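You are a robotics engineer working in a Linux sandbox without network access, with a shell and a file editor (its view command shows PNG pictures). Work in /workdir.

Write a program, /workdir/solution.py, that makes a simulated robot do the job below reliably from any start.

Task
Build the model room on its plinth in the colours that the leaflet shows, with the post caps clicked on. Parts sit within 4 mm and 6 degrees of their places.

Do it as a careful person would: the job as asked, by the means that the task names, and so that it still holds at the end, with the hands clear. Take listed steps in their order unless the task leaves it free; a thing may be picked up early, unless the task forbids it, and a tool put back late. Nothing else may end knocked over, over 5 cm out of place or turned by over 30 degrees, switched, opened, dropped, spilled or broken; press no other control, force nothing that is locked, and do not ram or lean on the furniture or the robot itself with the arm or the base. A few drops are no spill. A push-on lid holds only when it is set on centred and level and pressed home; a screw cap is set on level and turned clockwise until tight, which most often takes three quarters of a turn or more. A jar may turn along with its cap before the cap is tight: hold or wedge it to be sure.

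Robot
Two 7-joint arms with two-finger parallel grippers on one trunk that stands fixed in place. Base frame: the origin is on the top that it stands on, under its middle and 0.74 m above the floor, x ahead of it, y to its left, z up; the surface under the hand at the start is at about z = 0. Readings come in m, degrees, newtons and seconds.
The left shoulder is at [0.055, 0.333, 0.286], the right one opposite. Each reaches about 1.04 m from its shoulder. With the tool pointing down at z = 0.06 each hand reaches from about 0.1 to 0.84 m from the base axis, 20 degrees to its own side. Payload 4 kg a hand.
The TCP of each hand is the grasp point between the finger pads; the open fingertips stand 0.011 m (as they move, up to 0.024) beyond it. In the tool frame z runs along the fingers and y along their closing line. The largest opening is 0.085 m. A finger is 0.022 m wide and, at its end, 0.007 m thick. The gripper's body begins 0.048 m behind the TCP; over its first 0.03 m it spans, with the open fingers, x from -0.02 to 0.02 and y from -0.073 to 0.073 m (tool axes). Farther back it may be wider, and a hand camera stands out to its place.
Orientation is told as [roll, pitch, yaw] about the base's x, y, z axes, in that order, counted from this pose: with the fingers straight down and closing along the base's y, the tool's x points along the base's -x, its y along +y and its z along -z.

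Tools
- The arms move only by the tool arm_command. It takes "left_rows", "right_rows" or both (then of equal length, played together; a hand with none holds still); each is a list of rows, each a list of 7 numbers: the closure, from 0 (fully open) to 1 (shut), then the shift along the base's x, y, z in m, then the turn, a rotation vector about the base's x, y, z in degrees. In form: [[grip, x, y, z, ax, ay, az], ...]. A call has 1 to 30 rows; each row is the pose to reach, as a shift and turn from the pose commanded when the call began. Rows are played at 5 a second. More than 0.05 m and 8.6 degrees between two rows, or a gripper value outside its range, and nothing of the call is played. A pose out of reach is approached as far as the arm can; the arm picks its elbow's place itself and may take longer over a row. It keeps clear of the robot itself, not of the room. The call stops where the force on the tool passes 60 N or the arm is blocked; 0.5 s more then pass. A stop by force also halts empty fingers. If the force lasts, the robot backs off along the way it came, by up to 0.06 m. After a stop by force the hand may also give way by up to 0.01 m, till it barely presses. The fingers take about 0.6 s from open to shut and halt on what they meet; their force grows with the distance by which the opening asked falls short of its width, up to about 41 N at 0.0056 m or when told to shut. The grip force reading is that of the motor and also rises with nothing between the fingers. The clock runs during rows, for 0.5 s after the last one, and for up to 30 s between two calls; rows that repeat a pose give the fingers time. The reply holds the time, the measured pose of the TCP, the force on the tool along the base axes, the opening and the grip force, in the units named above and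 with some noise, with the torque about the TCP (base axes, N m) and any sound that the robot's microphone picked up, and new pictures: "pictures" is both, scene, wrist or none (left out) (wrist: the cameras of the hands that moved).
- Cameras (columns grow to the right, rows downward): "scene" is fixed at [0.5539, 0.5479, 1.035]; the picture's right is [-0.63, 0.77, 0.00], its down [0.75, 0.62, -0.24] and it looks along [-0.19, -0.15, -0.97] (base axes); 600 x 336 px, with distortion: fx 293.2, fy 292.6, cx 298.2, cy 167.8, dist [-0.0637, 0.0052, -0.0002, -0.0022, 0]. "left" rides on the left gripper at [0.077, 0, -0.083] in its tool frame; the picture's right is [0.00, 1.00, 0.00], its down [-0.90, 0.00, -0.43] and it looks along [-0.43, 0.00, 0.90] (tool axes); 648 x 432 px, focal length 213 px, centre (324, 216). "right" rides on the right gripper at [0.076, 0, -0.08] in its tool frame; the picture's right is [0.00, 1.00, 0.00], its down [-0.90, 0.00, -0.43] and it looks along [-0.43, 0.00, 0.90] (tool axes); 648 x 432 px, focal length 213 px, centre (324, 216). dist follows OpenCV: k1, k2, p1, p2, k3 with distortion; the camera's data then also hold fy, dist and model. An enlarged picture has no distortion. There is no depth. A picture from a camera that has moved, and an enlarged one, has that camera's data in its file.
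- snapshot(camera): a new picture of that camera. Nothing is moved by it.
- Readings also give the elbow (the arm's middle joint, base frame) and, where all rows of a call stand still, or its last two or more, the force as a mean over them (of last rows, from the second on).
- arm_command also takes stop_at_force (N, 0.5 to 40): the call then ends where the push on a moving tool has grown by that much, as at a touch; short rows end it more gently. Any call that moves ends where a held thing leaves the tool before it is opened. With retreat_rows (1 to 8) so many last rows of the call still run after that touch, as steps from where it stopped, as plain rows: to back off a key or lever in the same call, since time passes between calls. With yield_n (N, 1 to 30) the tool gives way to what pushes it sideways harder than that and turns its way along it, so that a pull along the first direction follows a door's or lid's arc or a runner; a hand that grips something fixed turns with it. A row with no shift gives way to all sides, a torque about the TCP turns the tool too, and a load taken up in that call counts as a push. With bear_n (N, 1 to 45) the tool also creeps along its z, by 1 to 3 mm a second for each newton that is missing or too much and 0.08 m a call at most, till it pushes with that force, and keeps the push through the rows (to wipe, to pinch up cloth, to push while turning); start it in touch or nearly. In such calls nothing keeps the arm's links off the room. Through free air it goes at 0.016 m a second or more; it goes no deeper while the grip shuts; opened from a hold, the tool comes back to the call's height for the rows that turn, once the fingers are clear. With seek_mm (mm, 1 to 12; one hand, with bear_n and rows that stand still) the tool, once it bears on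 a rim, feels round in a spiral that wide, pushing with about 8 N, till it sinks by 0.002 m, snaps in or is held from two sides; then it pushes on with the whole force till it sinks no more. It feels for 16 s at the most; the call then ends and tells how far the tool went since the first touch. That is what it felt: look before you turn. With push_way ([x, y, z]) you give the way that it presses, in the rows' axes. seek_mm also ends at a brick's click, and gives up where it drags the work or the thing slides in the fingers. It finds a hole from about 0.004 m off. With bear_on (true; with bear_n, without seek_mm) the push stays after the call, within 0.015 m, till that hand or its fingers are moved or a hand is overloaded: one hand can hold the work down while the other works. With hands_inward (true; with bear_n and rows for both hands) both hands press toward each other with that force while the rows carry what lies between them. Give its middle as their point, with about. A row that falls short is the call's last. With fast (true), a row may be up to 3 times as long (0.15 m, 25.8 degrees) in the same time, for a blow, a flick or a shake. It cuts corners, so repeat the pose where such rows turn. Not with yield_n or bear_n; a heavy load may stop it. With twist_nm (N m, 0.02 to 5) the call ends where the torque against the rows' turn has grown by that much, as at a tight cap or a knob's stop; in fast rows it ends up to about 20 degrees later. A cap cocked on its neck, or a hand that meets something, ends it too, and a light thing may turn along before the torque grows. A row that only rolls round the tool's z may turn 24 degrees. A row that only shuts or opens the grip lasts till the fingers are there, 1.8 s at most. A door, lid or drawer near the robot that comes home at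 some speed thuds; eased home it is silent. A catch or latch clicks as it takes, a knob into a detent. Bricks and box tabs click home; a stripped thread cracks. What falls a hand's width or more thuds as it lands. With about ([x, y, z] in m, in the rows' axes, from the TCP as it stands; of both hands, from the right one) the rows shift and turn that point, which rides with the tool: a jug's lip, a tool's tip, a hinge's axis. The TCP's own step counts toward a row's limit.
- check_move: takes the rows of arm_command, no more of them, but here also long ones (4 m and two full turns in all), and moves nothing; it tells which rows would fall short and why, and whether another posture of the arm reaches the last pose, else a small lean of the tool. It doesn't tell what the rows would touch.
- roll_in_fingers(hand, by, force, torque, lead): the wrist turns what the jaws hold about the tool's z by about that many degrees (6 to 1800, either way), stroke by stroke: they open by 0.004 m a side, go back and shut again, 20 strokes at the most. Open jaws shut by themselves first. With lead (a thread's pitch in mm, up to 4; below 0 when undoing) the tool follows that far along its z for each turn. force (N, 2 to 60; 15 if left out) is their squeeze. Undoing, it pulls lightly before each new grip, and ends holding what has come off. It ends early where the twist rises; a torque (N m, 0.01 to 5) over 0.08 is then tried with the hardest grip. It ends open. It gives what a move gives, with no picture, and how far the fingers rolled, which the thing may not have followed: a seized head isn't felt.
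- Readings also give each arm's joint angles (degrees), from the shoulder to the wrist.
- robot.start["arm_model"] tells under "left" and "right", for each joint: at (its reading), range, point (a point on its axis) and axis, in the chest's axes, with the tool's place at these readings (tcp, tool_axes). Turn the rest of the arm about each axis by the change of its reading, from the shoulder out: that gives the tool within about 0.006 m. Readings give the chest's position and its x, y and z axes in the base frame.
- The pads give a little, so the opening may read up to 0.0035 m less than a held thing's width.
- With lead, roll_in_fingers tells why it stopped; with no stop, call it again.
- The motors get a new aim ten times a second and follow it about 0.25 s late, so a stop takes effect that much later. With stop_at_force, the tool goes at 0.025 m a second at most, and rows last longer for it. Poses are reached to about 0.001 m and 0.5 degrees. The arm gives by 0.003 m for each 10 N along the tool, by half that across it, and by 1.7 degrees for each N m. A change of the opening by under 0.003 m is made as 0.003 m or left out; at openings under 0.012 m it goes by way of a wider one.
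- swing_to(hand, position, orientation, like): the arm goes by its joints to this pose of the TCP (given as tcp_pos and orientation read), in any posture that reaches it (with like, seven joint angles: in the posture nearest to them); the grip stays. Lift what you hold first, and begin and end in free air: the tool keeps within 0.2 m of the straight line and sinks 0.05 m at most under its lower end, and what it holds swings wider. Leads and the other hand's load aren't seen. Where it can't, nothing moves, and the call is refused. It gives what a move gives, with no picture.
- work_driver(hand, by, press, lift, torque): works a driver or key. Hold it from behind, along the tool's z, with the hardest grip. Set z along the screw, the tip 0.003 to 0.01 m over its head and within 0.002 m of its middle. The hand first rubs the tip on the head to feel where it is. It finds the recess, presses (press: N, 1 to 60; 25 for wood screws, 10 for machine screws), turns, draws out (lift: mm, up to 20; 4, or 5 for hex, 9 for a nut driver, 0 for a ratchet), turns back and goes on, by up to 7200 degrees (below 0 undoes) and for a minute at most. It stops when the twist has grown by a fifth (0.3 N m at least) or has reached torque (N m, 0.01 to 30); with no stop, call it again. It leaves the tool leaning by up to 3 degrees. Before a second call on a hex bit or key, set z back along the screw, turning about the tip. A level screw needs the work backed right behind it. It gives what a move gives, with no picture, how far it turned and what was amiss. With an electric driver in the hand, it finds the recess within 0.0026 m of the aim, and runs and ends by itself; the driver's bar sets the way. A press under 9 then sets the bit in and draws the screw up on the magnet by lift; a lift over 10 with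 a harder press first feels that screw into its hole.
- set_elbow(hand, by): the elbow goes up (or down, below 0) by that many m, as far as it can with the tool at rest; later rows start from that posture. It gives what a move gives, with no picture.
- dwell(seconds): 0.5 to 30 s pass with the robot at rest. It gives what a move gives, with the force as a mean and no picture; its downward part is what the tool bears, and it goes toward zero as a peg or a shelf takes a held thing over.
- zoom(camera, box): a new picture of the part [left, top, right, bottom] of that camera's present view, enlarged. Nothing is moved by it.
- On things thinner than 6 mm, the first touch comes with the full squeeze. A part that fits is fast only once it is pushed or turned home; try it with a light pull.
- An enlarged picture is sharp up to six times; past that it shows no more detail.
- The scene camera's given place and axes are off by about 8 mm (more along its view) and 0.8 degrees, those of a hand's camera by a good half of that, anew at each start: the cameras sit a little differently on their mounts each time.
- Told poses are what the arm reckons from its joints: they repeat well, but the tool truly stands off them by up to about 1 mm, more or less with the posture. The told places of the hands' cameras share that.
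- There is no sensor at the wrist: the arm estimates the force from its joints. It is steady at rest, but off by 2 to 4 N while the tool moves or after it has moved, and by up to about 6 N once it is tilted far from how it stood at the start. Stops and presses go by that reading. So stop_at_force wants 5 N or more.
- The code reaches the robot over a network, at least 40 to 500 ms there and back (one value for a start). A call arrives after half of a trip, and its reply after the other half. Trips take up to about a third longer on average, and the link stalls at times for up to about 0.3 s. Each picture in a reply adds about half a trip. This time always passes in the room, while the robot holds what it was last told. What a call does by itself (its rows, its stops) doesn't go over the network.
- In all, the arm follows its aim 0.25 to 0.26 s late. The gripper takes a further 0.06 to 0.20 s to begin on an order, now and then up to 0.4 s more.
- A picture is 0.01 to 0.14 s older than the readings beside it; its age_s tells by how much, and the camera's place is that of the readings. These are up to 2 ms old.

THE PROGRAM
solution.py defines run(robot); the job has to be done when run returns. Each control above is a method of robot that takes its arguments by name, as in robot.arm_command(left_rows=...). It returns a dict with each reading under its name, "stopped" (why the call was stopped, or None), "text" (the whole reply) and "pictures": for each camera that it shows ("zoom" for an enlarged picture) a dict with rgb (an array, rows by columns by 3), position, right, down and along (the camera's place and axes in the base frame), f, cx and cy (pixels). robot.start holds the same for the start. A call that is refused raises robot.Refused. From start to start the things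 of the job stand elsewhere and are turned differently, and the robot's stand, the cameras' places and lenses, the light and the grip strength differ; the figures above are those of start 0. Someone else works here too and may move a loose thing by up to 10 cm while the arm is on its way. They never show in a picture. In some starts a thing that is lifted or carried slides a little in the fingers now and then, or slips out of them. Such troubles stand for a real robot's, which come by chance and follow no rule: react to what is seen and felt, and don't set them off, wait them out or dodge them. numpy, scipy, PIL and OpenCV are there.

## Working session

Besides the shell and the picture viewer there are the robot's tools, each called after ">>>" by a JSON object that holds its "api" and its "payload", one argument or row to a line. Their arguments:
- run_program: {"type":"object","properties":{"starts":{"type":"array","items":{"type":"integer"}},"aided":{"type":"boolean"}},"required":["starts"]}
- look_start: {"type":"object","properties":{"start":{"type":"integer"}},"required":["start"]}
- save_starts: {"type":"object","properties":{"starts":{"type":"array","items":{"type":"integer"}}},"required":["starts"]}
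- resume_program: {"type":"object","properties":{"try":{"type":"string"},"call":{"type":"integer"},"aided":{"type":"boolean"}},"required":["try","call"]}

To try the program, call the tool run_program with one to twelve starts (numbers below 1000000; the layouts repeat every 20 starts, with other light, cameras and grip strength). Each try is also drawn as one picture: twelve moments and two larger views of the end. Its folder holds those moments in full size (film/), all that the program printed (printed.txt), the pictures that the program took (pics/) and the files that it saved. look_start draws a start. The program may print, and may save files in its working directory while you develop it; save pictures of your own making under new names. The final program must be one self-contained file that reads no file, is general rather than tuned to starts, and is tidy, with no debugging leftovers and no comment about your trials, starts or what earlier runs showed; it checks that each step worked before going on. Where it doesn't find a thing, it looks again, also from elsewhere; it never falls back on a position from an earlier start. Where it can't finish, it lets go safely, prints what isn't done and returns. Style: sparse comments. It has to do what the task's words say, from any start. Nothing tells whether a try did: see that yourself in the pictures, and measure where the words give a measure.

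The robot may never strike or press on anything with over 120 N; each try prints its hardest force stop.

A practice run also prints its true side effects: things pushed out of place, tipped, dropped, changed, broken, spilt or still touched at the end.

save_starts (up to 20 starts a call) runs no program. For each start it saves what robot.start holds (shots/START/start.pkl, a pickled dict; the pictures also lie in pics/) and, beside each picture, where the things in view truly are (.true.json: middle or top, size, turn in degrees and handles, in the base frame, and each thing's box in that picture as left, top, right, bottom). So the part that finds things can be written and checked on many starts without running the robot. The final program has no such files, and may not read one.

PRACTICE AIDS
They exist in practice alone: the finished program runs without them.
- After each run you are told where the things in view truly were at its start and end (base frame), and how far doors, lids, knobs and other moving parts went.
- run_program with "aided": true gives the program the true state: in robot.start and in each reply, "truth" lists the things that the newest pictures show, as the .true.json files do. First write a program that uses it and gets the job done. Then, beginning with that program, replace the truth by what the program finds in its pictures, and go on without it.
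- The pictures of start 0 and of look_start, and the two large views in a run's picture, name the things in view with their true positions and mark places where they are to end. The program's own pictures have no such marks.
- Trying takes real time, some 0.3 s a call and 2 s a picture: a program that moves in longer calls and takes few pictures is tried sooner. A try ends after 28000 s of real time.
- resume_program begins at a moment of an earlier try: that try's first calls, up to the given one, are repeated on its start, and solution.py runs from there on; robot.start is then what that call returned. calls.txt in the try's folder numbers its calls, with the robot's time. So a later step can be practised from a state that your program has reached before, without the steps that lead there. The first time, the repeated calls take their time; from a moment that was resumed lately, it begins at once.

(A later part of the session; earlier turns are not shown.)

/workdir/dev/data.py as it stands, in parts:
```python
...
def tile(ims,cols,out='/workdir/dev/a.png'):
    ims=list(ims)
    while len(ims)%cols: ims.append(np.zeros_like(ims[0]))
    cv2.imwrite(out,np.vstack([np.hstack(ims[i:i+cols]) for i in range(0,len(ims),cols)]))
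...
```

>>> {"api": "run_program", "payload": {
  "starts": [320,321,322,323,324,325,326,327,328,329,331,332]
}}

```text
start 320: the program ran to its end; ended at 1008 s after 478 calls; force stops 0; side effects: none; picture: runs/044_start320/film.png
truly, at the start (base frame, m): model plinth middle [0.314, 0.338, 0.011], turned -12.0 degrees; grooved post middle [0.33, 0.536, 0.085], turned 90.0 degrees; grooved post middle [0.33, 0.59, 0.085], turned 90.0 degrees; grooved post middle [0.33, 0.644, 0.085], turned 90.0 degrees; green dado panel middle [0.442, 0.068, 0.029], turned 75.0 degrees; blue dado panel middle [0.484, 0.057, 0.029], turned 75.0 degrees; dado rail middle [0.445, 0.59, 0.015], turned 90.0 degrees; dado rail middle [0.49, 0.59, 0.015], turned 90.0 degrees; yellow window wall middle [0.314, 0.101, 0.042], turned 75.0 degrees; pink clock wall middle [0.399, 0.079, 0.042], turned 75.0 degrees; post cap middle [0.375, 0.536, 0.017], turned -103.0 degrees; post cap middle [0.29, 0.503, 0.009], turned -59.0 degrees; post cap middle [0.39, 0.646, 0.017], turned 90.0 degrees; grey window wall middle [0.357, 0.09, 0.042], turned 75.0 degrees; wall panel rack middle [0.399, 0.079, 0.01], turned 75.0 degrees; pump barrel middle [0.24, -0.1, 0.048], turned 90.0 degrees
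truly, at the end (base frame, m): model plinth middle [0.387, 0.325, 0.011], turned -13.0 degrees; grooved post middle [0.3, 0.271, 0.08], turned 76.0 degrees; grooved post middle [0.473, 0.379, 0.08], turned -103.0 degrees; grooved post middle [0.333, 0.411, 0.08], turned 77.0 degrees; green dado panel middle [0.403, 0.395, 0.043], turned 167.0 degrees; blue dado panel middle [0.317, 0.341, 0.043], turned -103.0 degrees; dado rail middle [0.403, 0.395, 0.071], turned -13.0 degrees; dado rail middle [0.317, 0.341, 0.071], turned 77.0 degrees; yellow window wall middle [0.245, 0.091, 0.042], turned 85.0 degrees; pink clock wall middle [0.309, 0.088, 0.043], turned 85.0 degrees; post cap middle [0.375, 0.536, 0.017], turned -103.0 degrees; post cap middle [0.29, 0.503, 0.009], turned -59.0 degrees; post cap middle [0.389, 0.646, 0.017], turned 90.0 degrees; dose collar middle [0.28, -0.255, 0.007], turned 90.0 degrees; plunger knob middle [0.277, -0.18, 0.013], turned 90.0 degrees; stirring paddle middle [0.135, -0.245, 0.061], turned 90.0 degrees
pink clock wall: the part slipped out of the fingers
pink clock wall: the fingers did not close on the wall
pink clock wall: the fingers did not close on the wall
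pink clock wall: the fingers did not close on the wall
pink clock wall: the fingers did not close on the wall
pink clock wall: the fingers did not close on the wall
pink clock wall: the fingers did not close on the wall
pink clock wall: the fingers did not close on the wall
pink clock wall: the fingers did not close on the wall
pink clock wall: the fingers did not close on the wall
pink clock wall: the fingers did not close on the wall
pink clock wall: the fingers did not close on the wall
Not done: pink clock wall, yellow window wall, post cap 1, post cap 2, post cap 3

start 321: the program ran to its end; ended at 978 s after 494 calls; force stops 0; side effects: none; picture: runs/044_start321/film.png
truly, at the start (base frame, m): model plinth middle [0.246, 0.408, 0.011], turned -180.0 degrees; grooved post middle [0.17, 0.214, 0.085], turned -90.0 degrees; grooved post middle [0.17, 0.16, 0.085], turned -90.0 degrees; grooved post middle [0.17, 0.106, 0.085], turned -90.0 degrees; green dado panel middle [0.031, 0.638, 0.029], turned -86.0 degrees; blue dado panel middle [-0.013, 0.635, 0.029], turned -86.0 degrees; yellow window wall middle [0.162, 0.647, 0.042], turned -86.0 degrees; pink clock wall middle [0.074, 0.641, 0.042], turned -86.0 degrees; post cap middle [0.096, 0.072, 0.013], turned 15.0 degrees; folded teal t-shirt middle [0.33, 0.025, 0.031], turned -89.0 degrees; teal t-shirt middle [0.383, 0.6, 0.032], its own corners (two of the hem, then the upper outer ends) [[0.304, 0.595, 0.001], [0.376, 0.604, 0.001], [0.432, 0.501, 0.001], [0.328, 0.676, 0.001]], the middle of its top edge [0.467, 0.577, 0.005], 20% lying open; folded teal t-shirt middle [0.34, 0.029, 0.01], turned -91.0 degrees; roller sleeve middle [0.325, -0.175, 0.051], turned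 -90.0 degrees; leaflet middle [0.647, 0.355, 0.133], turned -92.0 degrees; post rack middle [0.095, 0.16, 0.014], turned -90.0 degrees; roller cage middle [0.235, -0.22, 0.024], turned -90.0 degrees
truly, at the end (base frame, m): model plinth middle [0.359, 0.377, 0.011], turned 177.0 degrees; grooved post middle [0.284, 0.309, 0.08], turned -3.0 degrees; grooved post middle [0.428, 0.302, 0.08], turned 87.0 degrees; grooved post middle [0.435, 0.446, 0.08], turned -92.0 degrees; green dado panel middle [0.356, 0.305, 0.043], turned 177.0 degrees; blue dado panel middle [0.432, 0.374, 0.043], turned -93.0 degrees; dado rail middle [0.432, 0.374, 0.071], turned 88.0 degrees; dado rail middle [0.357, 0.305, 0.071], turned -3.0 degrees; yellow window wall middle [0.356, 0.305, 0.112], turned 177.0 degrees; pink clock wall middle [0.432, 0.374, 0.112], turned -93.0 degrees; post cap middle [0.428, 0.302, 0.157], turned 43.0 degrees; post cap middle [0.284, 0.309, 0.157], turned -88.0 degrees; post cap middle [0.435, 0.446, 0.157], turned 27.0 degrees; roller frame middle [0.362, -0.39, 0.093], turned 0.0 degrees; roller sleeve middle [0.325, -0.175, 0.051], turned -90.0 degrees; flanged roller hub middle [0.305, -0.29, 0.009], turned -90.0 degrees
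The model room is built.

start 322: the program ran to its end; ended at 952 s after 527 calls; force stops 0; side effects: none; picture: runs/044_start322/film.png
truly, at the start (base frame, m): model plinth middle [0.367, 0.347, 0.011], turned 12.0 degrees; grooved post middle [0.28, 0.536, 0.085], turned 90.0 degrees; grooved post middle [0.28, 0.59, 0.085], turned 90.0 degrees; grooved post middle [0.28, 0.644, 0.085], turned 90.0 degrees; green dado panel middle [0.414, 0.063, 0.029], turned 84.0 degrees; blue dado panel middle [0.457, 0.058, 0.029], turned 84.0 degrees; dado rail middle [0.395, 0.59, 0.015], turned 90.0 degrees; dado rail middle [0.485, 0.57, 0.006], turned 81.0 degrees; yellow window wall middle [0.282, 0.077, 0.042], turned 84.0 degrees; pink clock wall middle [0.37, 0.068, 0.042], turned 84.0 degrees; post cap middle [0.357, 0.519, 0.017], turned -91.0 degrees; post cap middle [0.34, 0.59, 0.017], turned 90.0 degrees; post cap middle [0.458, 0.684, 0.009], turned 87.0 degrees; grey window wall middle [0.326, 0.072, 0.042], turned 84.0 degrees; wall panel rack middle [0.37, 0.068, 0.01], turned 84.0 degrees; post rack middle [0.355, 0.59, 0.014], turned 90.0 degrees
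truly, at the end (base frame, m): model plinth middle [0.385, 0.353, 0.011], turned 12.0 degrees; grooved post middle [0.3, 0.408, 0.08], turned -168.0 degrees; grooved post middle [0.33, 0.267, 0.08], turned 102.0 degrees; grooved post middle [0.44, 0.438, 0.08], turned -78.0 degrees; green dado panel middle [0.37, 0.423, 0.043], turned 12.0 degrees; blue dado panel middle [0.314, 0.338, 0.043], turned 102.0 degrees; dado rail middle [0.315, 0.337, 0.071], turned -78.0 degrees; dado rail middle [0.37, 0.423, 0.071], turned -168.0 degrees; yellow window wall middle [0.369, 0.423, 0.112], turned -168.0 degrees; pink clock wall middle [0.315, 0.337, 0.112], turned 102.0 degrees; post cap middle [0.44, 0.438, 0.157], turned 146.0 degrees; post cap middle [0.3, 0.408, 0.157], turned 28.0 degrees; post cap middle [0.33, 0.267, 0.157], turned -82.0 degrees; dose collar middle [0.23, -0.255, 0.007], turned 90.0 degrees; plunger knob middle [0.227, -0.18, 0.013], turned 90.0 degrees; grey window wall middle [0.326, 0.072, 0.042], turned 84.0 degrees
left dado rail: the rail is not where it was
The model room is built.

start 323: the program ran to its end; ended at 855 s after 470 calls; force stops 0; side effects: none; picture: runs/044_start323/film.png
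truly, at the start (base frame, m): model plinth middle [0.355, 0.353, 0.011], turned 29.0 degrees; grooved post middle [0.28, 0.536, 0.085], turned 90.0 degrees; grooved post middle [0.28, 0.59, 0.085], turned 90.0 degrees; grooved post middle [0.28, 0.644, 0.085], turned 90.0 degrees; green dado panel middle [0.4, 0.077, 0.029], turned 105.0 degrees; blue dado panel middle [0.442, 0.088, 0.029], turned 105.0 degrees; dado rail middle [0.395, 0.59, 0.015], turned 90.0 degrees; dado rail middle [0.44, 0.59, 0.015], turned 90.0 degrees; yellow window wall middle [0.273, 0.042, 0.042], turned 105.0 degrees; pink clock wall middle [0.358, 0.065, 0.042], turned 105.0 degrees; post cap middle [0.34, 0.534, 0.017], turned 90.0 degrees; post cap middle [0.354, 0.58, 0.017], turned 71.0 degrees; post cap middle [0.357, 0.629, 0.017], turned -132.0 degrees; grey window wall middle [0.315, 0.054, 0.042], turned 105.0 degrees; wall panel rack middle [0.358, 0.065, 0.01], turned 105.0 degrees; post rack middle [0.355, 0.59, 0.014], turned 90.0 degrees
truly, at the end (base frame, m): model plinth middle [0.374, 0.358, 0.011], turned 30.0 degrees; grooved post middle [0.347, 0.26, 0.08], turned 120.0 degrees; grooved post middle [0.401, 0.457, 0.08], turned -60.0 degrees; grooved post middle [0.276, 0.386, 0.08], turned 29.0 degrees; green dado panel middle [0.339, 0.421, 0.043], turned -150.0 degrees; blue dado panel middle [0.312, 0.323, 0.043], turned 120.0 degrees; dado rail middle [0.339, 0.421, 0.071], turned 30.0 degrees; dado rail middle [0.311, 0.324, 0.071], turned 120.0 degrees; yellow window wall middle [0.338, 0.422, 0.112], turned -150.0 degrees; pink clock wall middle [0.311, 0.324, 0.112], turned 120.0 degrees; post cap middle [0.276, 0.386, 0.157], turned 120.0 degrees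; post cap middle [0.347, 0.26, 0.157], turned -5.0 degrees; post cap middle [0.401, 0.457, 0.157], turned -146.0 degrees; dose collar middle [0.23, -0.255, 0.007], turned 90.0 degrees; plunger knob middle [0.227, -0.18, 0.013], turned 90.0 degrees; barrel cap middle [0.16, -0.22, 0.009], turned 90.0 degrees
The model room is built.

start 324: the program ran to its end; ended at 862 s after 463 calls; force stops 0; side effects: none; picture: runs/044_start324/film.png
truly, at the start (base frame, m): model plinth middle [0.366, 0.36, 0.011], turned -138.0 degrees; grooved post middle [0.28, 0.536, 0.085], turned 90.0 degrees; grooved post middle [0.28, 0.59, 0.085], turned 90.0 degrees; grooved post middle [0.28, 0.644, 0.085], turned 90.0 degrees; green dado panel middle [0.403, 0.077, 0.029], turned 85.0 degrees; blue dado panel middle [0.447, 0.073, 0.029], turned 85.0 degrees; dado rail middle [0.395, 0.59, 0.015], turned 90.0 degrees; dado rail middle [0.44, 0.59, 0.015], turned 90.0 degrees; yellow window wall middle [0.272, 0.088, 0.042], turned 85.0 degrees; pink clock wall middle [0.359, 0.08, 0.042], turned 85.0 degrees; post cap middle [0.34, 0.534, 0.017], turned 90.0 degrees; post cap middle [0.34, 0.59, 0.017], turned 90.0 degrees; post cap middle [0.34, 0.646, 0.017], turned 90.0 degrees; grey window wall middle [0.316, 0.084, 0.042], turned 85.0 degrees; wall panel rack middle [0.359, 0.08, 0.01], turned 85.0 degrees; pump barrel middle [0.19, -0.1, 0.048], turned 90.0 degrees
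truly, at the end (base frame, m): model plinth middle [0.365, 0.36, 0.011], turned -138.0 degrees; grooved post middle [0.37, 0.461, 0.08], turned -48.0 degrees; grooved post middle [0.361, 0.258, 0.08], turned -138.0 degrees; grooved post middle [0.467, 0.355, 0.08], turned -48.0 degrees; green dado panel middle [0.414, 0.306, 0.043], turned 42.0 degrees; blue dado panel middle [0.418, 0.409, 0.043], turned -48.0 degrees; dado rail middle [0.419, 0.408, 0.071], turned -48.0 degrees; dado rail middle [0.414, 0.306, 0.071], turned 42.0 degrees; yellow window wall middle [0.414, 0.306, 0.112], turned -138.0 degrees; pink clock wall middle [0.419, 0.408, 0.112], turned 132.0 degrees; post cap middle [0.467, 0.355, 0.157], turned -33.0 degrees; post cap middle [0.37, 0.461, 0.157], turned 57.0 degrees; post cap middle [0.361, 0.258, 0.158], turned -78.0 degrees; dose collar middle [0.23, -0.255, 0.007], turned 90.0 degrees; plunger knob middle [0.227, -0.18, 0.013], turned 90.0 degrees; grey window wall middle [0.316, 0.084, 0.042], turned 85.0 degrees
The model room is built.

start 325: the program ran to its end; ended at 879 s after 468 calls; force stops 0; side effects: none; picture: runs/044_start325/film.png
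truly, at the start (base frame, m): model plinth middle [0.307, 0.333, 0.011], turned -178.0 degrees; grooved post middle [0.283, 0.544, 0.085], turned 85.0 degrees; grooved post middle [0.288, 0.598, 0.085], turned 85.0 degrees; grooved post middle [0.292, 0.652, 0.085], turned 85.0 degrees; green dado panel middle [0.365, 0.119, 0.029], turned 122.0 degrees; blue dado panel middle [0.403, 0.142, 0.029], turned 122.0 degrees; dado rail middle [0.402, 0.589, 0.015], turned 85.0 degrees; dado rail middle [0.447, 0.585, 0.015], turned 85.0 degrees; yellow window wall middle [0.253, 0.05, 0.042], turned 122.0 degrees; pink clock wall middle [0.328, 0.096, 0.042], turned 122.0 degrees; post cap middle [0.343, 0.537, 0.017], turned 85.0 degrees; post cap middle [0.348, 0.593, 0.017], turned 85.0 degrees; post cap middle [0.352, 0.649, 0.017], turned 85.0 degrees; grey window wall middle [0.29, 0.073, 0.042], turned 122.0 degrees; wall panel rack middle [0.328, 0.096, 0.01], turned 122.0 degrees; post rack middle [0.363, 0.592, 0.014], turned 85.0 degrees
truly, at the end (base frame, m): model plinth middle [0.341, 0.314, 0.011], turned -178.0 degrees; grooved post middle [0.415, 0.244, 0.08], turned 92.0 degrees; grooved post middle [0.411, 0.388, 0.08], turned -179.0 degrees; grooved post middle [0.271, 0.24, 0.08], turned 1.0 degrees; green dado panel middle [0.343, 0.242, 0.043], turned -178.0 degrees; blue dado panel middle [0.413, 0.316, 0.043], turned -88.0 degrees; dado rail middle [0.343, 0.241, 0.071], turned 2.0 degrees; dado rail middle [0.413, 0.315, 0.071], turned 92.0 degrees; yellow window wall middle [0.343, 0.241, 0.112], turned -178.0 degrees; pink clock wall middle [0.413, 0.315, 0.112], turned 92.0 degrees; post cap middle [0.271, 0.24, 0.157], turned 132.0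 degrees; post cap middle [0.411, 0.388, 0.158], turned 12.0 degrees; post cap middle [0.415, 0.244, 0.157], turned -33.0 degrees; dose collar middle [0.23, -0.255, 0.007], turned 90.0 degrees; plunger knob middle [0.227, -0.18, 0.013], turned 90.0 degrees; barrel cap middle [0.16, -0.22, 0.009], turned 90.0 degrees
The model room is built.

start 326: the program ran to its end; ended at 882 s after 461 calls; force stops 0; side effects: none; picture: runs/044_start326/film.png
truly, at the start (base frame, m): model plinth middle [0.322, 0.36, 0.011], turned 155.0 degrees; grooved post middle [0.293, 0.552, 0.085], turned 83.0 degrees; grooved post middle [0.3, 0.605, 0.085], turned 83.0 degrees; grooved post middle [0.307, 0.659, 0.085], turned 83.0 degrees; green dado panel middle [0.401, 0.108, 0.029], turned 109.0 degrees; blue dado panel middle [0.442, 0.122, 0.029], turned 109.0 degrees; dado rail middle [0.42, 0.635, 0.015], turned 83.0 degrees; dado rail middle [0.459, 0.585, 0.015], turned 83.0 degrees; yellow window wall middle [0.276, 0.065, 0.042], turned 109.0 degrees; pink clock wall middle [0.359, 0.094, 0.042], turned 109.0 degrees; post cap middle [0.378, 0.602, 0.017], turned 83.0 degrees; post cap middle [0.404, 0.536, 0.017], turned -43.0 degrees; post cap middle [0.367, 0.653, 0.017], turned 83.0 degrees; grey window wall middle [0.317, 0.08, 0.042], turned 109.0 degrees; wall panel rack middle [0.359, 0.094, 0.01], turned 109.0 degrees; pump barrel middle [0.19, -0.1, 0.048], turned 90.0 degrees
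truly, at the end (base frame, m): model plinth middle [0.38, 0.36, 0.011], turned 155.0 degrees; grooved post middle [0.414, 0.264, 0.08], turned -116.0 degrees; grooved post middle [0.476, 0.394, 0.08], turned 154.0 degrees; grooved post middle [0.285, 0.326, 0.08], turned -25.0 degrees; green dado panel middle [0.349, 0.295, 0.043], turned 155.0 degrees; blue dado panel middle [0.445, 0.33, 0.043], turned 65.0 degrees; dado rail middle [0.446, 0.33, 0.071], turned -115.0 degrees; dado rail middle [0.349, 0.295, 0.071], turned -26.0 degrees; yellow window wall middle [0.35, 0.295, 0.112], turned 154.0 degrees; pink clock wall middle [0.446, 0.329, 0.112], turned -116.0 degrees; post cap middle [0.476, 0.394, 0.157], turned 14.0 degrees; post cap middle [0.414, 0.264, 0.157], turned -113.0 degrees; post cap middle [0.285, 0.326, 0.157], turned 87.0 degrees; dose collar middle [0.23, -0.255, 0.007], turned 90.0 degrees; plunger knob middle [0.227, -0.18, 0.013], turned 90.0 degrees; grey window wall middle [0.317, 0.08, 0.042], turned 109.0 degrees
The model room is built.

start 327: the program ran to its end; ended at 1060 s after 470 calls; force stops 0; side effects: none; picture: runs/044_start327/film.png
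truly, at the start (base frame, m): model plinth middle [0.365, 0.381, 0.011], turned 86.0 degrees; grooved post middle [0.28, 0.536, 0.085], turned 90.0 degrees; grooved post middle [0.28, 0.59, 0.085], turned 90.0 degrees; grooved post middle [0.28, 0.644, 0.085], turned 90.0 degrees; green dado panel middle [0.413, 0.134, 0.029], turned 84.0 degrees; blue dado panel middle [0.457, 0.129, 0.029], turned 84.0 degrees; dado rail middle [0.395, 0.59, 0.015], turned 90.0 degrees; dado rail middle [0.44, 0.59, 0.015], turned 90.0 degrees; yellow window wall middle [0.282, 0.147, 0.042], turned 84.0 degrees; pink clock wall middle [0.37, 0.138, 0.042], turned 84.0 degrees; post cap middle [0.34, 0.534, 0.017], turned 90.0 degrees; post cap middle [0.331, 0.605, 0.017], turned -87.0 degrees; post cap middle [0.348, 0.659, 0.017], turned 4.0 degrees; grey window wall middle [0.326, 0.143, 0.042], turned 84.0 degrees; post rack middle [0.355, 0.59, 0.014], turned 90.0 degrees; wall panel rack middle [0.37, 0.138, 0.01], turned 84.0 degrees
truly, at the end (base frame, m): model plinth middle [0.365, 0.381, 0.011], turned 86.0 degrees; grooved post middle [0.433, 0.305, 0.08], turned 176.0 degrees; grooved post middle [0.289, 0.314, 0.08], turned -4.0 degrees; grooved post middle [0.298, 0.458, 0.08], turned -4.0 degrees; green dado panel middle [0.294, 0.386, 0.043], turned 86.0 degrees; blue dado panel middle [0.361, 0.309, 0.043], turned 176.0 degrees; dado rail middle [0.361, 0.309, 0.071], turned -4.0 degrees; dado rail middle [0.294, 0.385, 0.071], turned 87.0 degrees; yellow window wall middle [0.294, 0.385, 0.112], turned -93.0 degrees; pink clock wall middle [0.361, 0.309, 0.112], turned 177.0 degrees; post cap middle [0.289, 0.314, 0.157], turned 162.0 degrees; post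 cap middle [0.298, 0.458, 0.157], turned -166.0 degrees; post cap middle [0.433, 0.305, 0.157], turned -14.0 degrees; grey window wall middle [0.326, 0.143, 0.042], turned 84.0 degrees; dose collar middle [0.23, -0.255, 0.007], turned 90.0 degrees; plunger knob middle [0.227, -0.18, 0.013], turned 90.0 degrees
The model room is built.

start 328: the program ran to its end; ended at 851 s after 453 calls; force stops 0; side effects: none; picture: runs/044_start328/film.png
truly, at the start (base frame, m): model plinth middle [0.345, 0.358, 0.011], turned -119.0 degrees; grooved post middle [0.28, 0.536, 0.085], turned 90.0 degrees; grooved post middle [0.28, 0.59, 0.085], turned 90.0 degrees; grooved post middle [0.28, 0.644, 0.085], turned 90.0 degrees; green dado panel middle [0.377, 0.083, 0.029], turned 99.0 degrees; blue dado panel middle [0.42, 0.09, 0.029], turned 99.0 degrees; dado rail middle [0.395, 0.59, 0.015], turned 90.0 degrees; dado rail middle [0.44, 0.59, 0.015], turned 90.0 degrees; yellow window wall middle [0.246, 0.061, 0.042], turned 99.0 degrees; pink clock wall middle [0.333, 0.075, 0.042], turned 99.0 degrees; post cap middle [0.354, 0.55, 0.017], turned -11.0 degrees; post cap middle [0.34, 0.59, 0.017], turned 90.0 degrees; post cap middle [0.335, 0.684, 0.009], turned -44.0 degrees; grey window wall middle [0.29, 0.068, 0.042], turned 99.0 degrees; wall panel rack middle [0.333, 0.075, 0.01], turned 99.0 degrees; post rack middle [0.355, 0.59, 0.014], turned 90.0 degrees
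truly, at the end (base frame, m): model plinth middle [0.345, 0.358, 0.011], turned -119.0 degrees; grooved post middle [0.443, 0.385, 0.08], turned 61.0 degrees; grooved post middle [0.373, 0.26, 0.08], turned 61.0 degrees; grooved post middle [0.318, 0.456, 0.08], turned 61.0 degrees; green dado panel middle [0.408, 0.323, 0.043], turned -119.0 degrees; blue dado panel middle [0.381, 0.42, 0.043], turned 151.0 degrees; dado rail middle [0.381, 0.42, 0.071], turned -30.0 degrees; dado rail middle [0.408, 0.322, 0.071], turned 61.0 degrees; yellow window wall middle [0.408, 0.322, 0.112], turned -119.0 degrees; pink clock wall middle [0.381, 0.421, 0.112], turned 150.0 degrees; post cap middle [0.318, 0.456, 0.157], turned 125.0 degrees; post cap middle [0.443, 0.385, 0.157], turned -165.0 degrees; post cap middle [0.373, 0.26, 0.157], turned 107.0 degrees; dose collar middle [0.23, -0.255, 0.007], turned 90.0 degrees; plunger knob middle [0.227, -0.18, 0.013], turned 90.0 degrees; barrel cap middle [0.16, -0.22, 0.009], turned 90.0 degrees
The model room is built.

start 329: the program ran to its end; ended at 926 s after 479 calls; force stops 0; side effects: none; picture: runs/044_start329/film.png
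truly, at the start (base frame, m): model plinth middle [0.328, 0.334, 0.011], turned 167.0 degrees; grooved post middle [0.28, 0.536, 0.085], turned 90.0 degrees; grooved post middle [0.28, 0.59, 0.085], turned 90.0 degrees; grooved post middle [0.28, 0.644, 0.085], turned 90.0 degrees; green dado panel middle [0.405, 0.056, 0.029], turned 80.0 degrees; blue dado panel middle [0.449, 0.048, 0.029], turned 80.0 degrees; dado rail middle [0.395, 0.59, 0.015], turned 90.0 degrees; dado rail middle [0.44, 0.59, 0.015], turned 90.0 degrees; yellow window wall middle [0.275, 0.079, 0.042], turned 80.0 degrees; pink clock wall middle [0.362, 0.064, 0.042], turned 80.0 degrees; post cap middle [0.331, 0.716, 0.009], turned -48.0 degrees; post cap middle [0.389, 0.741, 0.009], turned -179.0 degrees; post cap middle [0.351, 0.625, 0.017], turned 14.0 degrees; grey window wall middle [0.319, 0.072, 0.042], turned 80.0 degrees; wall panel rack middle [0.362, 0.064, 0.01], turned 80.0 degrees; post rack middle [0.355, 0.59, 0.014], turned 90.0 degrees
truly, at the end (base frame, m): model plinth middle [0.367, 0.328, 0.011], turned 167.0 degrees; grooved post middle [0.421, 0.242, 0.08], turned 77.0 degrees; grooved post middle [0.28, 0.273, 0.08], turned -13.0 degrees; grooved post middle [0.453, 0.382, 0.08], turned 77.0 degrees; green dado panel middle [0.35, 0.257, 0.043], turned -13.0 degrees; blue dado panel middle [0.436, 0.311, 0.043], turned -103.0 degrees; dado rail middle [0.437, 0.312, 0.071], turned -103.0 degrees; dado rail middle [0.351, 0.257, 0.071], turned -13.0 degrees; yellow window wall middle [0.351, 0.258, 0.112], turned 167.0 degrees; pink clock wall middle [0.437, 0.312, 0.112], turned 77.0 degrees; post cap middle [0.421, 0.241, 0.157], turned -106.0 degrees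; post cap middle [0.453, 0.382, 0.157], turned 108.0 degrees; post cap middle [0.28, 0.273, 0.157], turned -38.0 degrees; dose collar middle [0.23, -0.255, 0.007], turned 90.0 degrees; plunger knob middle [0.227, -0.18, 0.013], turned 90.0 degrees; grey window wall middle [0.319, 0.072, 0.042], turned 80.0 degrees
post cap 1: the cap is not where it was
The model room is built.

start 331: the program ran to its end; ended at 1036 s after 541 calls; force stops 0; side effects: none; picture: runs/044_start331/film.png
truly, at the start (base frame, m): model plinth middle [0.396, 0.329, 0.011], turned -79.0 degrees; grooved post middle [0.28, 0.536, 0.085], turned 90.0 degrees; grooved post middle [0.28, 0.59, 0.085], turned 90.0 degrees; grooved post middle [0.28, 0.644, 0.085], turned 90.0 degrees; green dado panel middle [0.377, 0.072, 0.029], turned 86.0 degrees; blue dado panel middle [0.421, 0.069, 0.029], turned 86.0 degrees; dado rail middle [0.395, 0.59, 0.015], turned 90.0 degrees; dado rail middle [0.478, 0.523, 0.006], turned -94.0 degrees; yellow window wall middle [0.245, 0.081, 0.042], turned 86.0 degrees; pink clock wall middle [0.333, 0.075, 0.042], turned 86.0 degrees; post cap middle [0.236, 0.554, 0.011], turned 82.0 degrees; post cap middle [0.316, 0.593, 0.017], turned 90.0 degrees; post cap middle [0.35, 0.549, 0.017], turned 145.0 degrees; grey window wall middle [0.289, 0.078, 0.042], turned 86.0 degrees; wall panel rack middle [0.333, 0.075, 0.01], turned 86.0 degrees; pump barrel middle [0.19, -0.1, 0.048], turned 90.0 degrees
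truly, at the end (base frame, m): model plinth middle [0.396, 0.329, 0.011], turned -79.0 degrees; grooved post middle [0.481, 0.272, 0.08], turned -169.0 degrees; grooved post middle [0.312, 0.386, 0.08], turned -169.0 degrees; grooved post middle [0.454, 0.413, 0.08], turned -169.0 degrees; green dado panel middle [0.467, 0.342, 0.043], turned -79.0 degrees; blue dado panel middle [0.383, 0.4, 0.043], turned -169.0 degrees; dado rail middle [0.467, 0.342, 0.071], turned 101.0 degrees; dado rail middle [0.383, 0.4, 0.071], turned -169.0 degrees; yellow window wall middle [0.467, 0.343, 0.112], turned -79.0 degrees; pink clock wall middle [0.384, 0.4, 0.112], turned -169.0 degrees; post cap middle [0.481, 0.272, 0.157], turned 166.0 degrees; post cap middle [0.312, 0.386, 0.158], turned -80.0 degrees; post cap middle [0.454, 0.413, 0.157], turned -39.0 degrees; dose collar middle [0.23, -0.255, 0.007], turned 90.0 degrees; plunger knob middle [0.227, -0.18, 0.013], turned 90.0 degrees; grey window wall middle [0.289, 0.078, 0.042], turned 86.0 degrees
post cap 2: the fingers met something beside the cap
post cap 3: the fingers met something beside the cap
post cap 3: the fingers met something beside the cap
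The model room is built.

start 332: the program ran to its end; ended at 1019 s after 472 calls; force stops 0; side effects: none; picture: runs/044_start332/film.png
truly, at the start (base frame, m): model plinth middle [0.33, 0.376, 0.011], turned 90.0 degrees; grooved post middle [0.28, 0.536, 0.085], turned 90.0 degrees; grooved post middle [0.28, 0.59, 0.085], turned 90.0 degrees; grooved post middle [0.28, 0.644, 0.085], turned 90.0 degrees; green dado panel middle [0.362, 0.08, 0.029], turned 58.0 degrees; blue dado panel middle [0.399, 0.056, 0.029], turned 58.0 degrees; dado rail middle [0.395, 0.59, 0.015], turned 90.0 degrees; dado rail middle [0.458, 0.514, 0.015], turned 83.0 degrees; yellow window wall middle [0.249, 0.149, 0.042], turned 58.0 degrees; pink clock wall middle [0.324, 0.103, 0.042], turned 58.0 degrees; post cap middle [0.34, 0.534, 0.017], turned 90.0 degrees; post cap middle [0.34, 0.59, 0.017], turned 90.0 degrees; post cap middle [0.237, 0.57, 0.009], turned 110.0 degrees; grey window wall middle [0.287, 0.126, 0.042], turned 58.0 degrees; wall panel rack middle [0.324, 0.103, 0.01], turned 58.0 degrees; pump barrel middle [0.19, -0.1, 0.048], turned 90.0 degrees
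truly, at the end (base frame, m): model plinth middle [0.381, 0.315, 0.011], turned 87.0 degrees; grooved post middle [0.45, 0.239, 0.08], turned -92.0 degrees; grooved post middle [0.312, 0.39, 0.08], turned -3.0 degrees; grooved post middle [0.306, 0.246, 0.08], turned -93.0 degrees; green dado panel middle [0.309, 0.317, 0.043], turned -93.0 degrees; blue dado panel middle [0.378, 0.242, 0.043], turned 178.0 degrees; dado rail middle [0.378, 0.242, 0.071], turned -3.0 degrees; dado rail middle [0.309, 0.317, 0.071], turned -92.0 degrees; yellow window wall middle [0.309, 0.318, 0.112], turned 87.0 degrees; pink clock wall middle [0.378, 0.243, 0.112], turned 177.0 degrees; post cap middle [0.312, 0.39, 0.157], turned 13.0 degrees; post cap middle [0.306, 0.246, 0.157], turned 55.0 degrees; post cap middle [0.45, 0.239, 0.157], turned 121.0 degrees; dose collar middle [0.23, -0.255, 0.007], turned 90.0 degrees; grey window wall middle [0.286, 0.126, 0.042], turned 58.0 degrees; plunger knob middle [0.227, -0.18, 0.013], turned 90.0 degrees
right dado rail: the rail is not where it was
The model room is built.
```

```bash
cd /workdir; ls runs/044_start320 runs/044_start320/film; ls runs/044_start320/pics | grep png | tail -50 | tr '\n' ' '; sed -n '345,385p' runs/044_start320/calls.txt | tr '\n' ';'
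```

```text
runs/044_start320:
calls.txt
film
film.png
pics
printed.txt
solution.py

runs/044_start320/film:
00_0s.png
01_34s.png
02_92s.png
03_126s.png
04_182s.png
05_241s.png
06_330s.png
07_419s.png
08_522s.png
09_647s.png
10_843s.png
11_1008s.png
320_zoom.png 322_zoom.png 324_zoom.png 334_zoom.png 337_zoom.png 339_zoom.png 341_zoom.png 351_zoom.png 354_zoom.png 356_zoom.png 358_zoom.png 368_zoom.png 370_zoom.png 373_zoom.png 375_zoom.png 385_zoom.png 387_zoom.png 389_zoom.png 392_zoom.png 402_zoom.png 404_zoom.png 406_zoom.png 408_zoom.png 419_zoom.png 421_zoom.png 423_zoom.png 426_zoom.png 436_zoom.png 439_zoom.png 441_zoom.png 443_zoom.png 453_zoom.png 455_zoom.png 457_zoom.png 459_zoom.png 470_zoom.png 472_zoom.png 474_zoom.png 476_zoom.png 486_zoom.png 489_zoom.png 491_zoom.png 494_zoom.png 504_zoom.png 506_zoom.png 508_zoom.png 510_zoom.png 518_zoom.png 520_zoom.png 522_zoom.png 345 740.0 s zoom;346 744.5 s arm_command;347 744.7 s zoom;348 749.1 s arm_command;349 749.4 s zoom;350 756.8 s arm_command;351 757.0 s zoom;352 758.1 s arm_command;353 759.4 s arm_command;354 761.1 s arm_command;355 762.9 s arm_command;356 763.8 s arm_command;357 764.7 s arm_command;358 765.6 s arm_command;359 768.0 s arm_command;360 771.1 s arm_command;361 771.3 s zoom;362 775.8 s arm_command;363 776.0 s zoom;364 780.5 s arm_command;365 780.7 s zoom;366 787.6 s arm_command;367 787.8 s zoom;368 788.9 s arm_command;369 790.4 s arm_command;370 792.0 s arm_command;371 793.5 s arm_command;372 794.4 s arm_command;373 795.3 s arm_command;374 796.5 s arm_command;375 798.9 s arm_command;376 801.5 s arm_command;377 801.7 s zoom;378 806.1 s arm_command;379 806.4 s zoom;380 810.8 s arm_command;381 811.1 s zoom;382 820.1 s arm_command;383 824.0 s arm_command;384 824.2 s zoom;385 825.3 s arm_command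;
```

View /workdir/runs/044_start320/film.png

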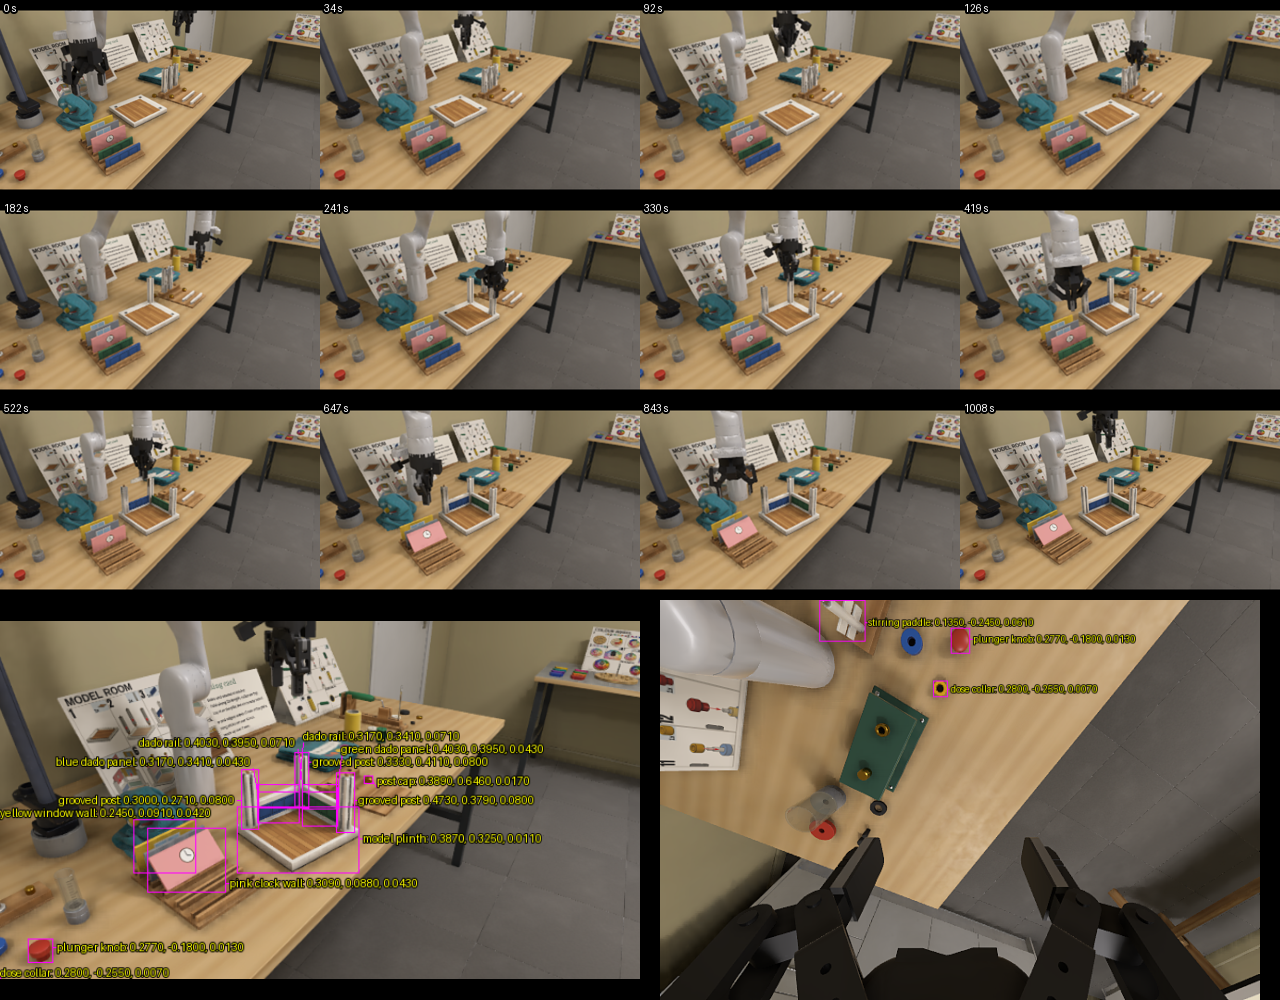

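```bash
cd /workdir/dev; python3 - <<'E'
from data import *
d='/workdir/runs/044_start320/pics/'
tile([cv2.imread(d+f'{n}_zoom.png') for n in (334,351,368,385,402,419)],2)
E
sed -n '270,300p' ../runs/044_start320/calls.txt | tr '\n' ';'; ls ../runs/044_start320/pics | grep png | sed -n '88,104p' | tr '\n' ' '
```

```text
270 596.9 s arm_command;271 597.8 s arm_command;272 599.3 s arm_command;273 600.7 s arm_command;274 604.8 s arm_command;275 605.0 s zoom;276 609.5 s arm_command;277 609.7 s zoom;278 614.2 s arm_command;279 614.4 s zoom;280 617.5 s arm_command;281 617.7 s zoom;282 622.1 s arm_command;283 622.4 s zoom;284 626.8 s arm_command;285 627.0 s zoom;286 632.1 s arm_command;287 632.3 s zoom;288 633.3 s arm_command;289 636.3 s arm_command;290 637.4 s arm_command;291 638.7 s arm_command;292 640.4 s arm_command;293 641.3 s arm_command;294 642.4 s arm_command;295 643.5 s arm_command;296 646.5 s arm_command;297 646.7 s zoom;298 651.2 s arm_command;299 651.4 s zoom;300 655.9 s arm_command;316_zoom.png 318_zoom.png 320_zoom.png 322_zoom.png 324_zoom.png 334_zoom.png 337_zoom.png 339_zoom.png 341_zoom.png 351_zoom.png 354_zoom.png 356_zoom.png 358_zoom.png 368_zoom.png 370_zoom.png 373_zoom.png 375_zoom.png 
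```

View /workdir/dev/a.png

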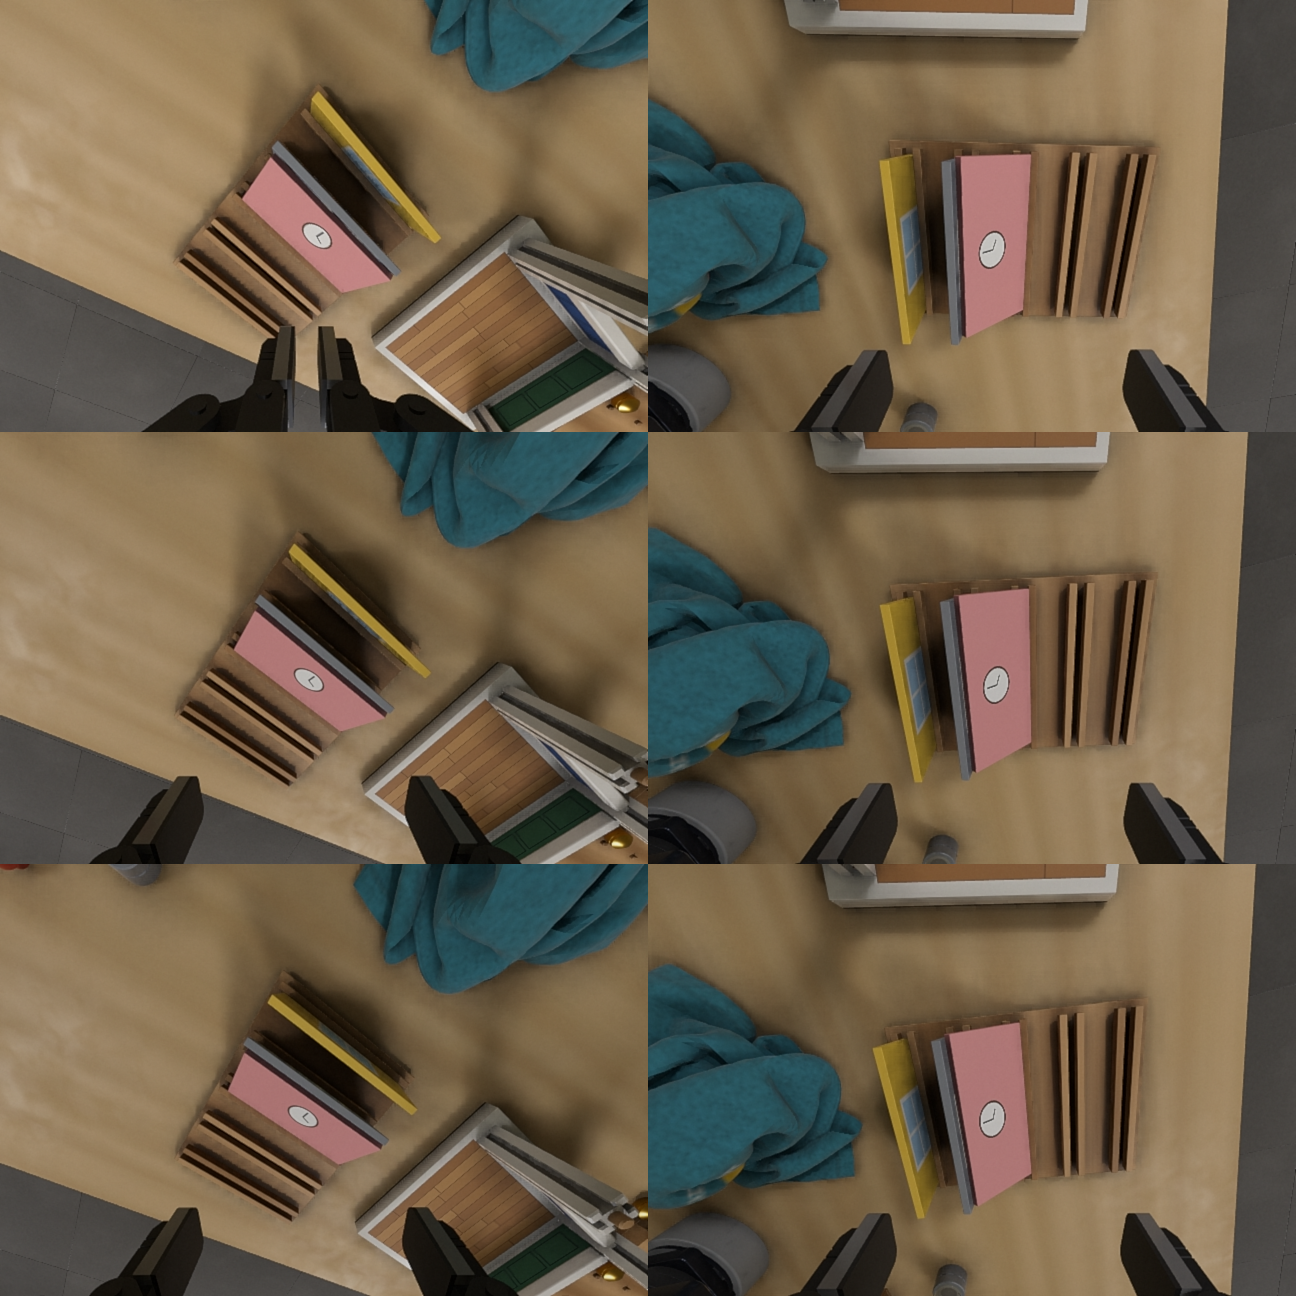

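```bash
cd /workdir/dev; sed -n '/^def balance_on_plinth/,/^def /p;/^class View/,/^def /p' src/p3_vision.py | head -90; ls ../runs/044_start320/pics | grep png | tr '\n' ' ' | sed 's/.png//g' | cut -c1-1200; grep -n "zoom\|snap" ../runs/044_start320/calls.txt | sed -n '84,100p' | tr '\n' ';'
```

```text
class View:
    def __init__(self, picture, camera, hand=None):
        self.camera, self.hand = camera, hand or Boxes()
        self.told, self.rgb = told_pose(picture), np.asarray(picture['rgb'])
        self.f = np.array([picture['f'], picture.get('fy', picture['f'])])
        self.centre = np.array([picture['cx'], picture['cy']]) - 0.5
        self.size = np.array(self.rgb.shape[1::-1])
        self.lens = list(picture['dist']) if picture.get('dist') is not None else None
        self.maps = {}

    @property
    def pose(self):
        return self.told @ self.camera.error

    @property
    def eye(self):
        return self.pose[:3, 3]

    def project(self, points, margin=1):
        """The pixels of the points, and whether they lie in the picture."""
        q = apply(inv(self.pose), points)
        flat = q[..., :2] / np.maximum(q[..., 2:], 1e-3)
        inside = q[..., 2] > 0.02
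        if self.lens:
            r2 = (flat ** 2).sum(-1, keepdims=True)
            inside &= r2[..., 0] < 2.5
            flat = flat * (1 + self.lens[0] * r2 + self.lens[1] * r2 ** 2)
        pixels = self.centre + self.f * flat
        return pixels, inside & np.all((pixels >= margin) & (pixels <= self.size - 1 - margin), -1)

    def smooth(self):
        if 'rgb' not in self.maps:
            rgb = cv2.GaussianBlur(self.rgb.astype(np.float32), (0, 0), 0.8) * self.camera.balance
            red = rgb[..., 0][tint(rgb, 'wood') > 0.5]
            exposure = np.clip(np.percentile(red, 70) / 170, 0.7, 1.3) if len(red) > 5000 else 1
            self.maps['rgb'] = rgb / np.float32(exposure)
        return self.maps['rgb']

    def tint(self, colour):
        """How much each pixel looks like that colour, from 0 to 1."""
        if colour not in self.maps:
            self.maps[colour] = tint(self.smooth(), colour).astype(np.float32)
        return self.maps[colour]

    def cover(self, boxes):
        """The pixels that the boxes cover."""
        mask = np.zeros(self.rgb.shape[:2], np.uint8)
        for corners in boxes.corners():
            pixels = np.clip(self.project(corners)[0], -1e4, 1e4)
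            if (apply(inv(self.pose), corners)[:, 2] > 0).all():
                cv2.fillConvexPoly(mask, cv2.convexHull(pixels.round().astype(np.int32)), 1)
        return mask > 0


# Lowest and highest hue, their tolerance, lowest and highest saturation.
HUES = {'pink': (-12, 12, 9, 0.21, 0.55), 'green': (105, 158, 16, 0.21, 0.6), 'blue': (208, 238, 9, 0.34, 0.8),
        'grey': (205, 235, 12, 0.14, 0.24), 'wood': (24, 40, 4, 0.24, 0.6), 'table': (33.5, 40, 2, 0.2, 0.52),
        'tray': (24, 31.8, 2, 0.3, 0.65)}


def tint(rgb, colour):
def balance_on_plinth(views, plinth):
    points = apply(plinth, np.array([p for t in range(-55, 56, 5) for p in ((t, 78, 22), (-78, t, 22))]) * MM)
    seen = [sample(view.rgb, pixels[inside]) for view in views for pixels, inside in [view.project(points)]]
    white = np.median(np.vstack(seen), 0)
    views[0].camera.balance = (white.mean() / white).astype(np.float32)
    for view in views:
        view.maps.clear()


# ---------------------------------------------------------------- fitting a shape to pictures

BLUR = 0.2 * MM  # how much larger or smaller than it is a part may look


def visible_edges(shape, pose, view, screens):
000_left 000_right 000_scene 004_left 007_zoom 009_zoom 012_zoom 014_zoom 018_left 020_left 023_left 025_left 028_left 030_left 032_left 041_left 045_zoom 047_zoom 050_zoom 053_zoom 060_zoom 061_zoom 066_zoom 067_zoom 074_zoom 077_zoom 079_zoom 081_zoom 084_zoom 086_zoom 089_zoom 091_zoom 093_zoom 096_zoom 104_zoom 105_zoom 109_zoom 110_zoom 117_zoom 119_zoom 122_zoom 124_zoom 126_zoom 128_zoom 131_zoom 137_zoom 138_zoom 143_zoom 144_zoom 151_zoom 153_zoom 156_zoom 158_zoom 160_zoom 162_zoom 166_zoom 173_zoom 174_zoom 188_zoom 191_zoom 193_zoom 201_zoom 204_zoom 206_zoom 209_zoom 216_zoom 217_zoom 232_zoom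 234_zoom 236_zoom 244_zoom 247_zoom 249_zoom 252_zoom 258_zoom 259_zoom 275_zoom 277_zoom 280_zoom 282_zoom 284_zoom 286_zoom 288_zoom 295_zoom 296_zoom 311_zoom 313_zoom 316_zoom 318_zoom 320_zoom 322_zoom 324_zoom 334_zoom 337_zoom 339_zoom 341_zoom 351_zoom 354_zoom 356_zoom 358_zoom 368_zoom 370_zoom 373_zoom 375_zoom 385_zoom 387_zoom 389_zoom 392_zoom 402_zoom 404_zoom 406_zoom 408_zoom 419_zoom 421_zoom 423_zoom 426_zoom 436_zoom 439_zoom 441_zoom 443_zoom 453_zoom 455_zoom 457_zoom 459_zoom 470_zoom 472_zoom 474_zoom 476_zoom 486_zoom 489_zoom 491_zoom 494_zoom 504_zoom 5
277:277 609.7 s zoom;279:279 614.4 s zoom;281:281 617.7 s zoom;283:283 622.4 s zoom;285:285 627.0 s zoom;287:287 632.3 s zoom;297:297 646.7 s zoom;299:299 651.4 s zoom;301:301 656.1 s zoom;303:303 663.9 s zoom;313:313 678.1 s zoom;315:315 682.8 s zoom;317:317 687.5 s zoom;319:319 695.2 s zoom;329:329 709.7 s zoom;331:331 714.4 s zoom;333:333 719.1 s zoom;
```

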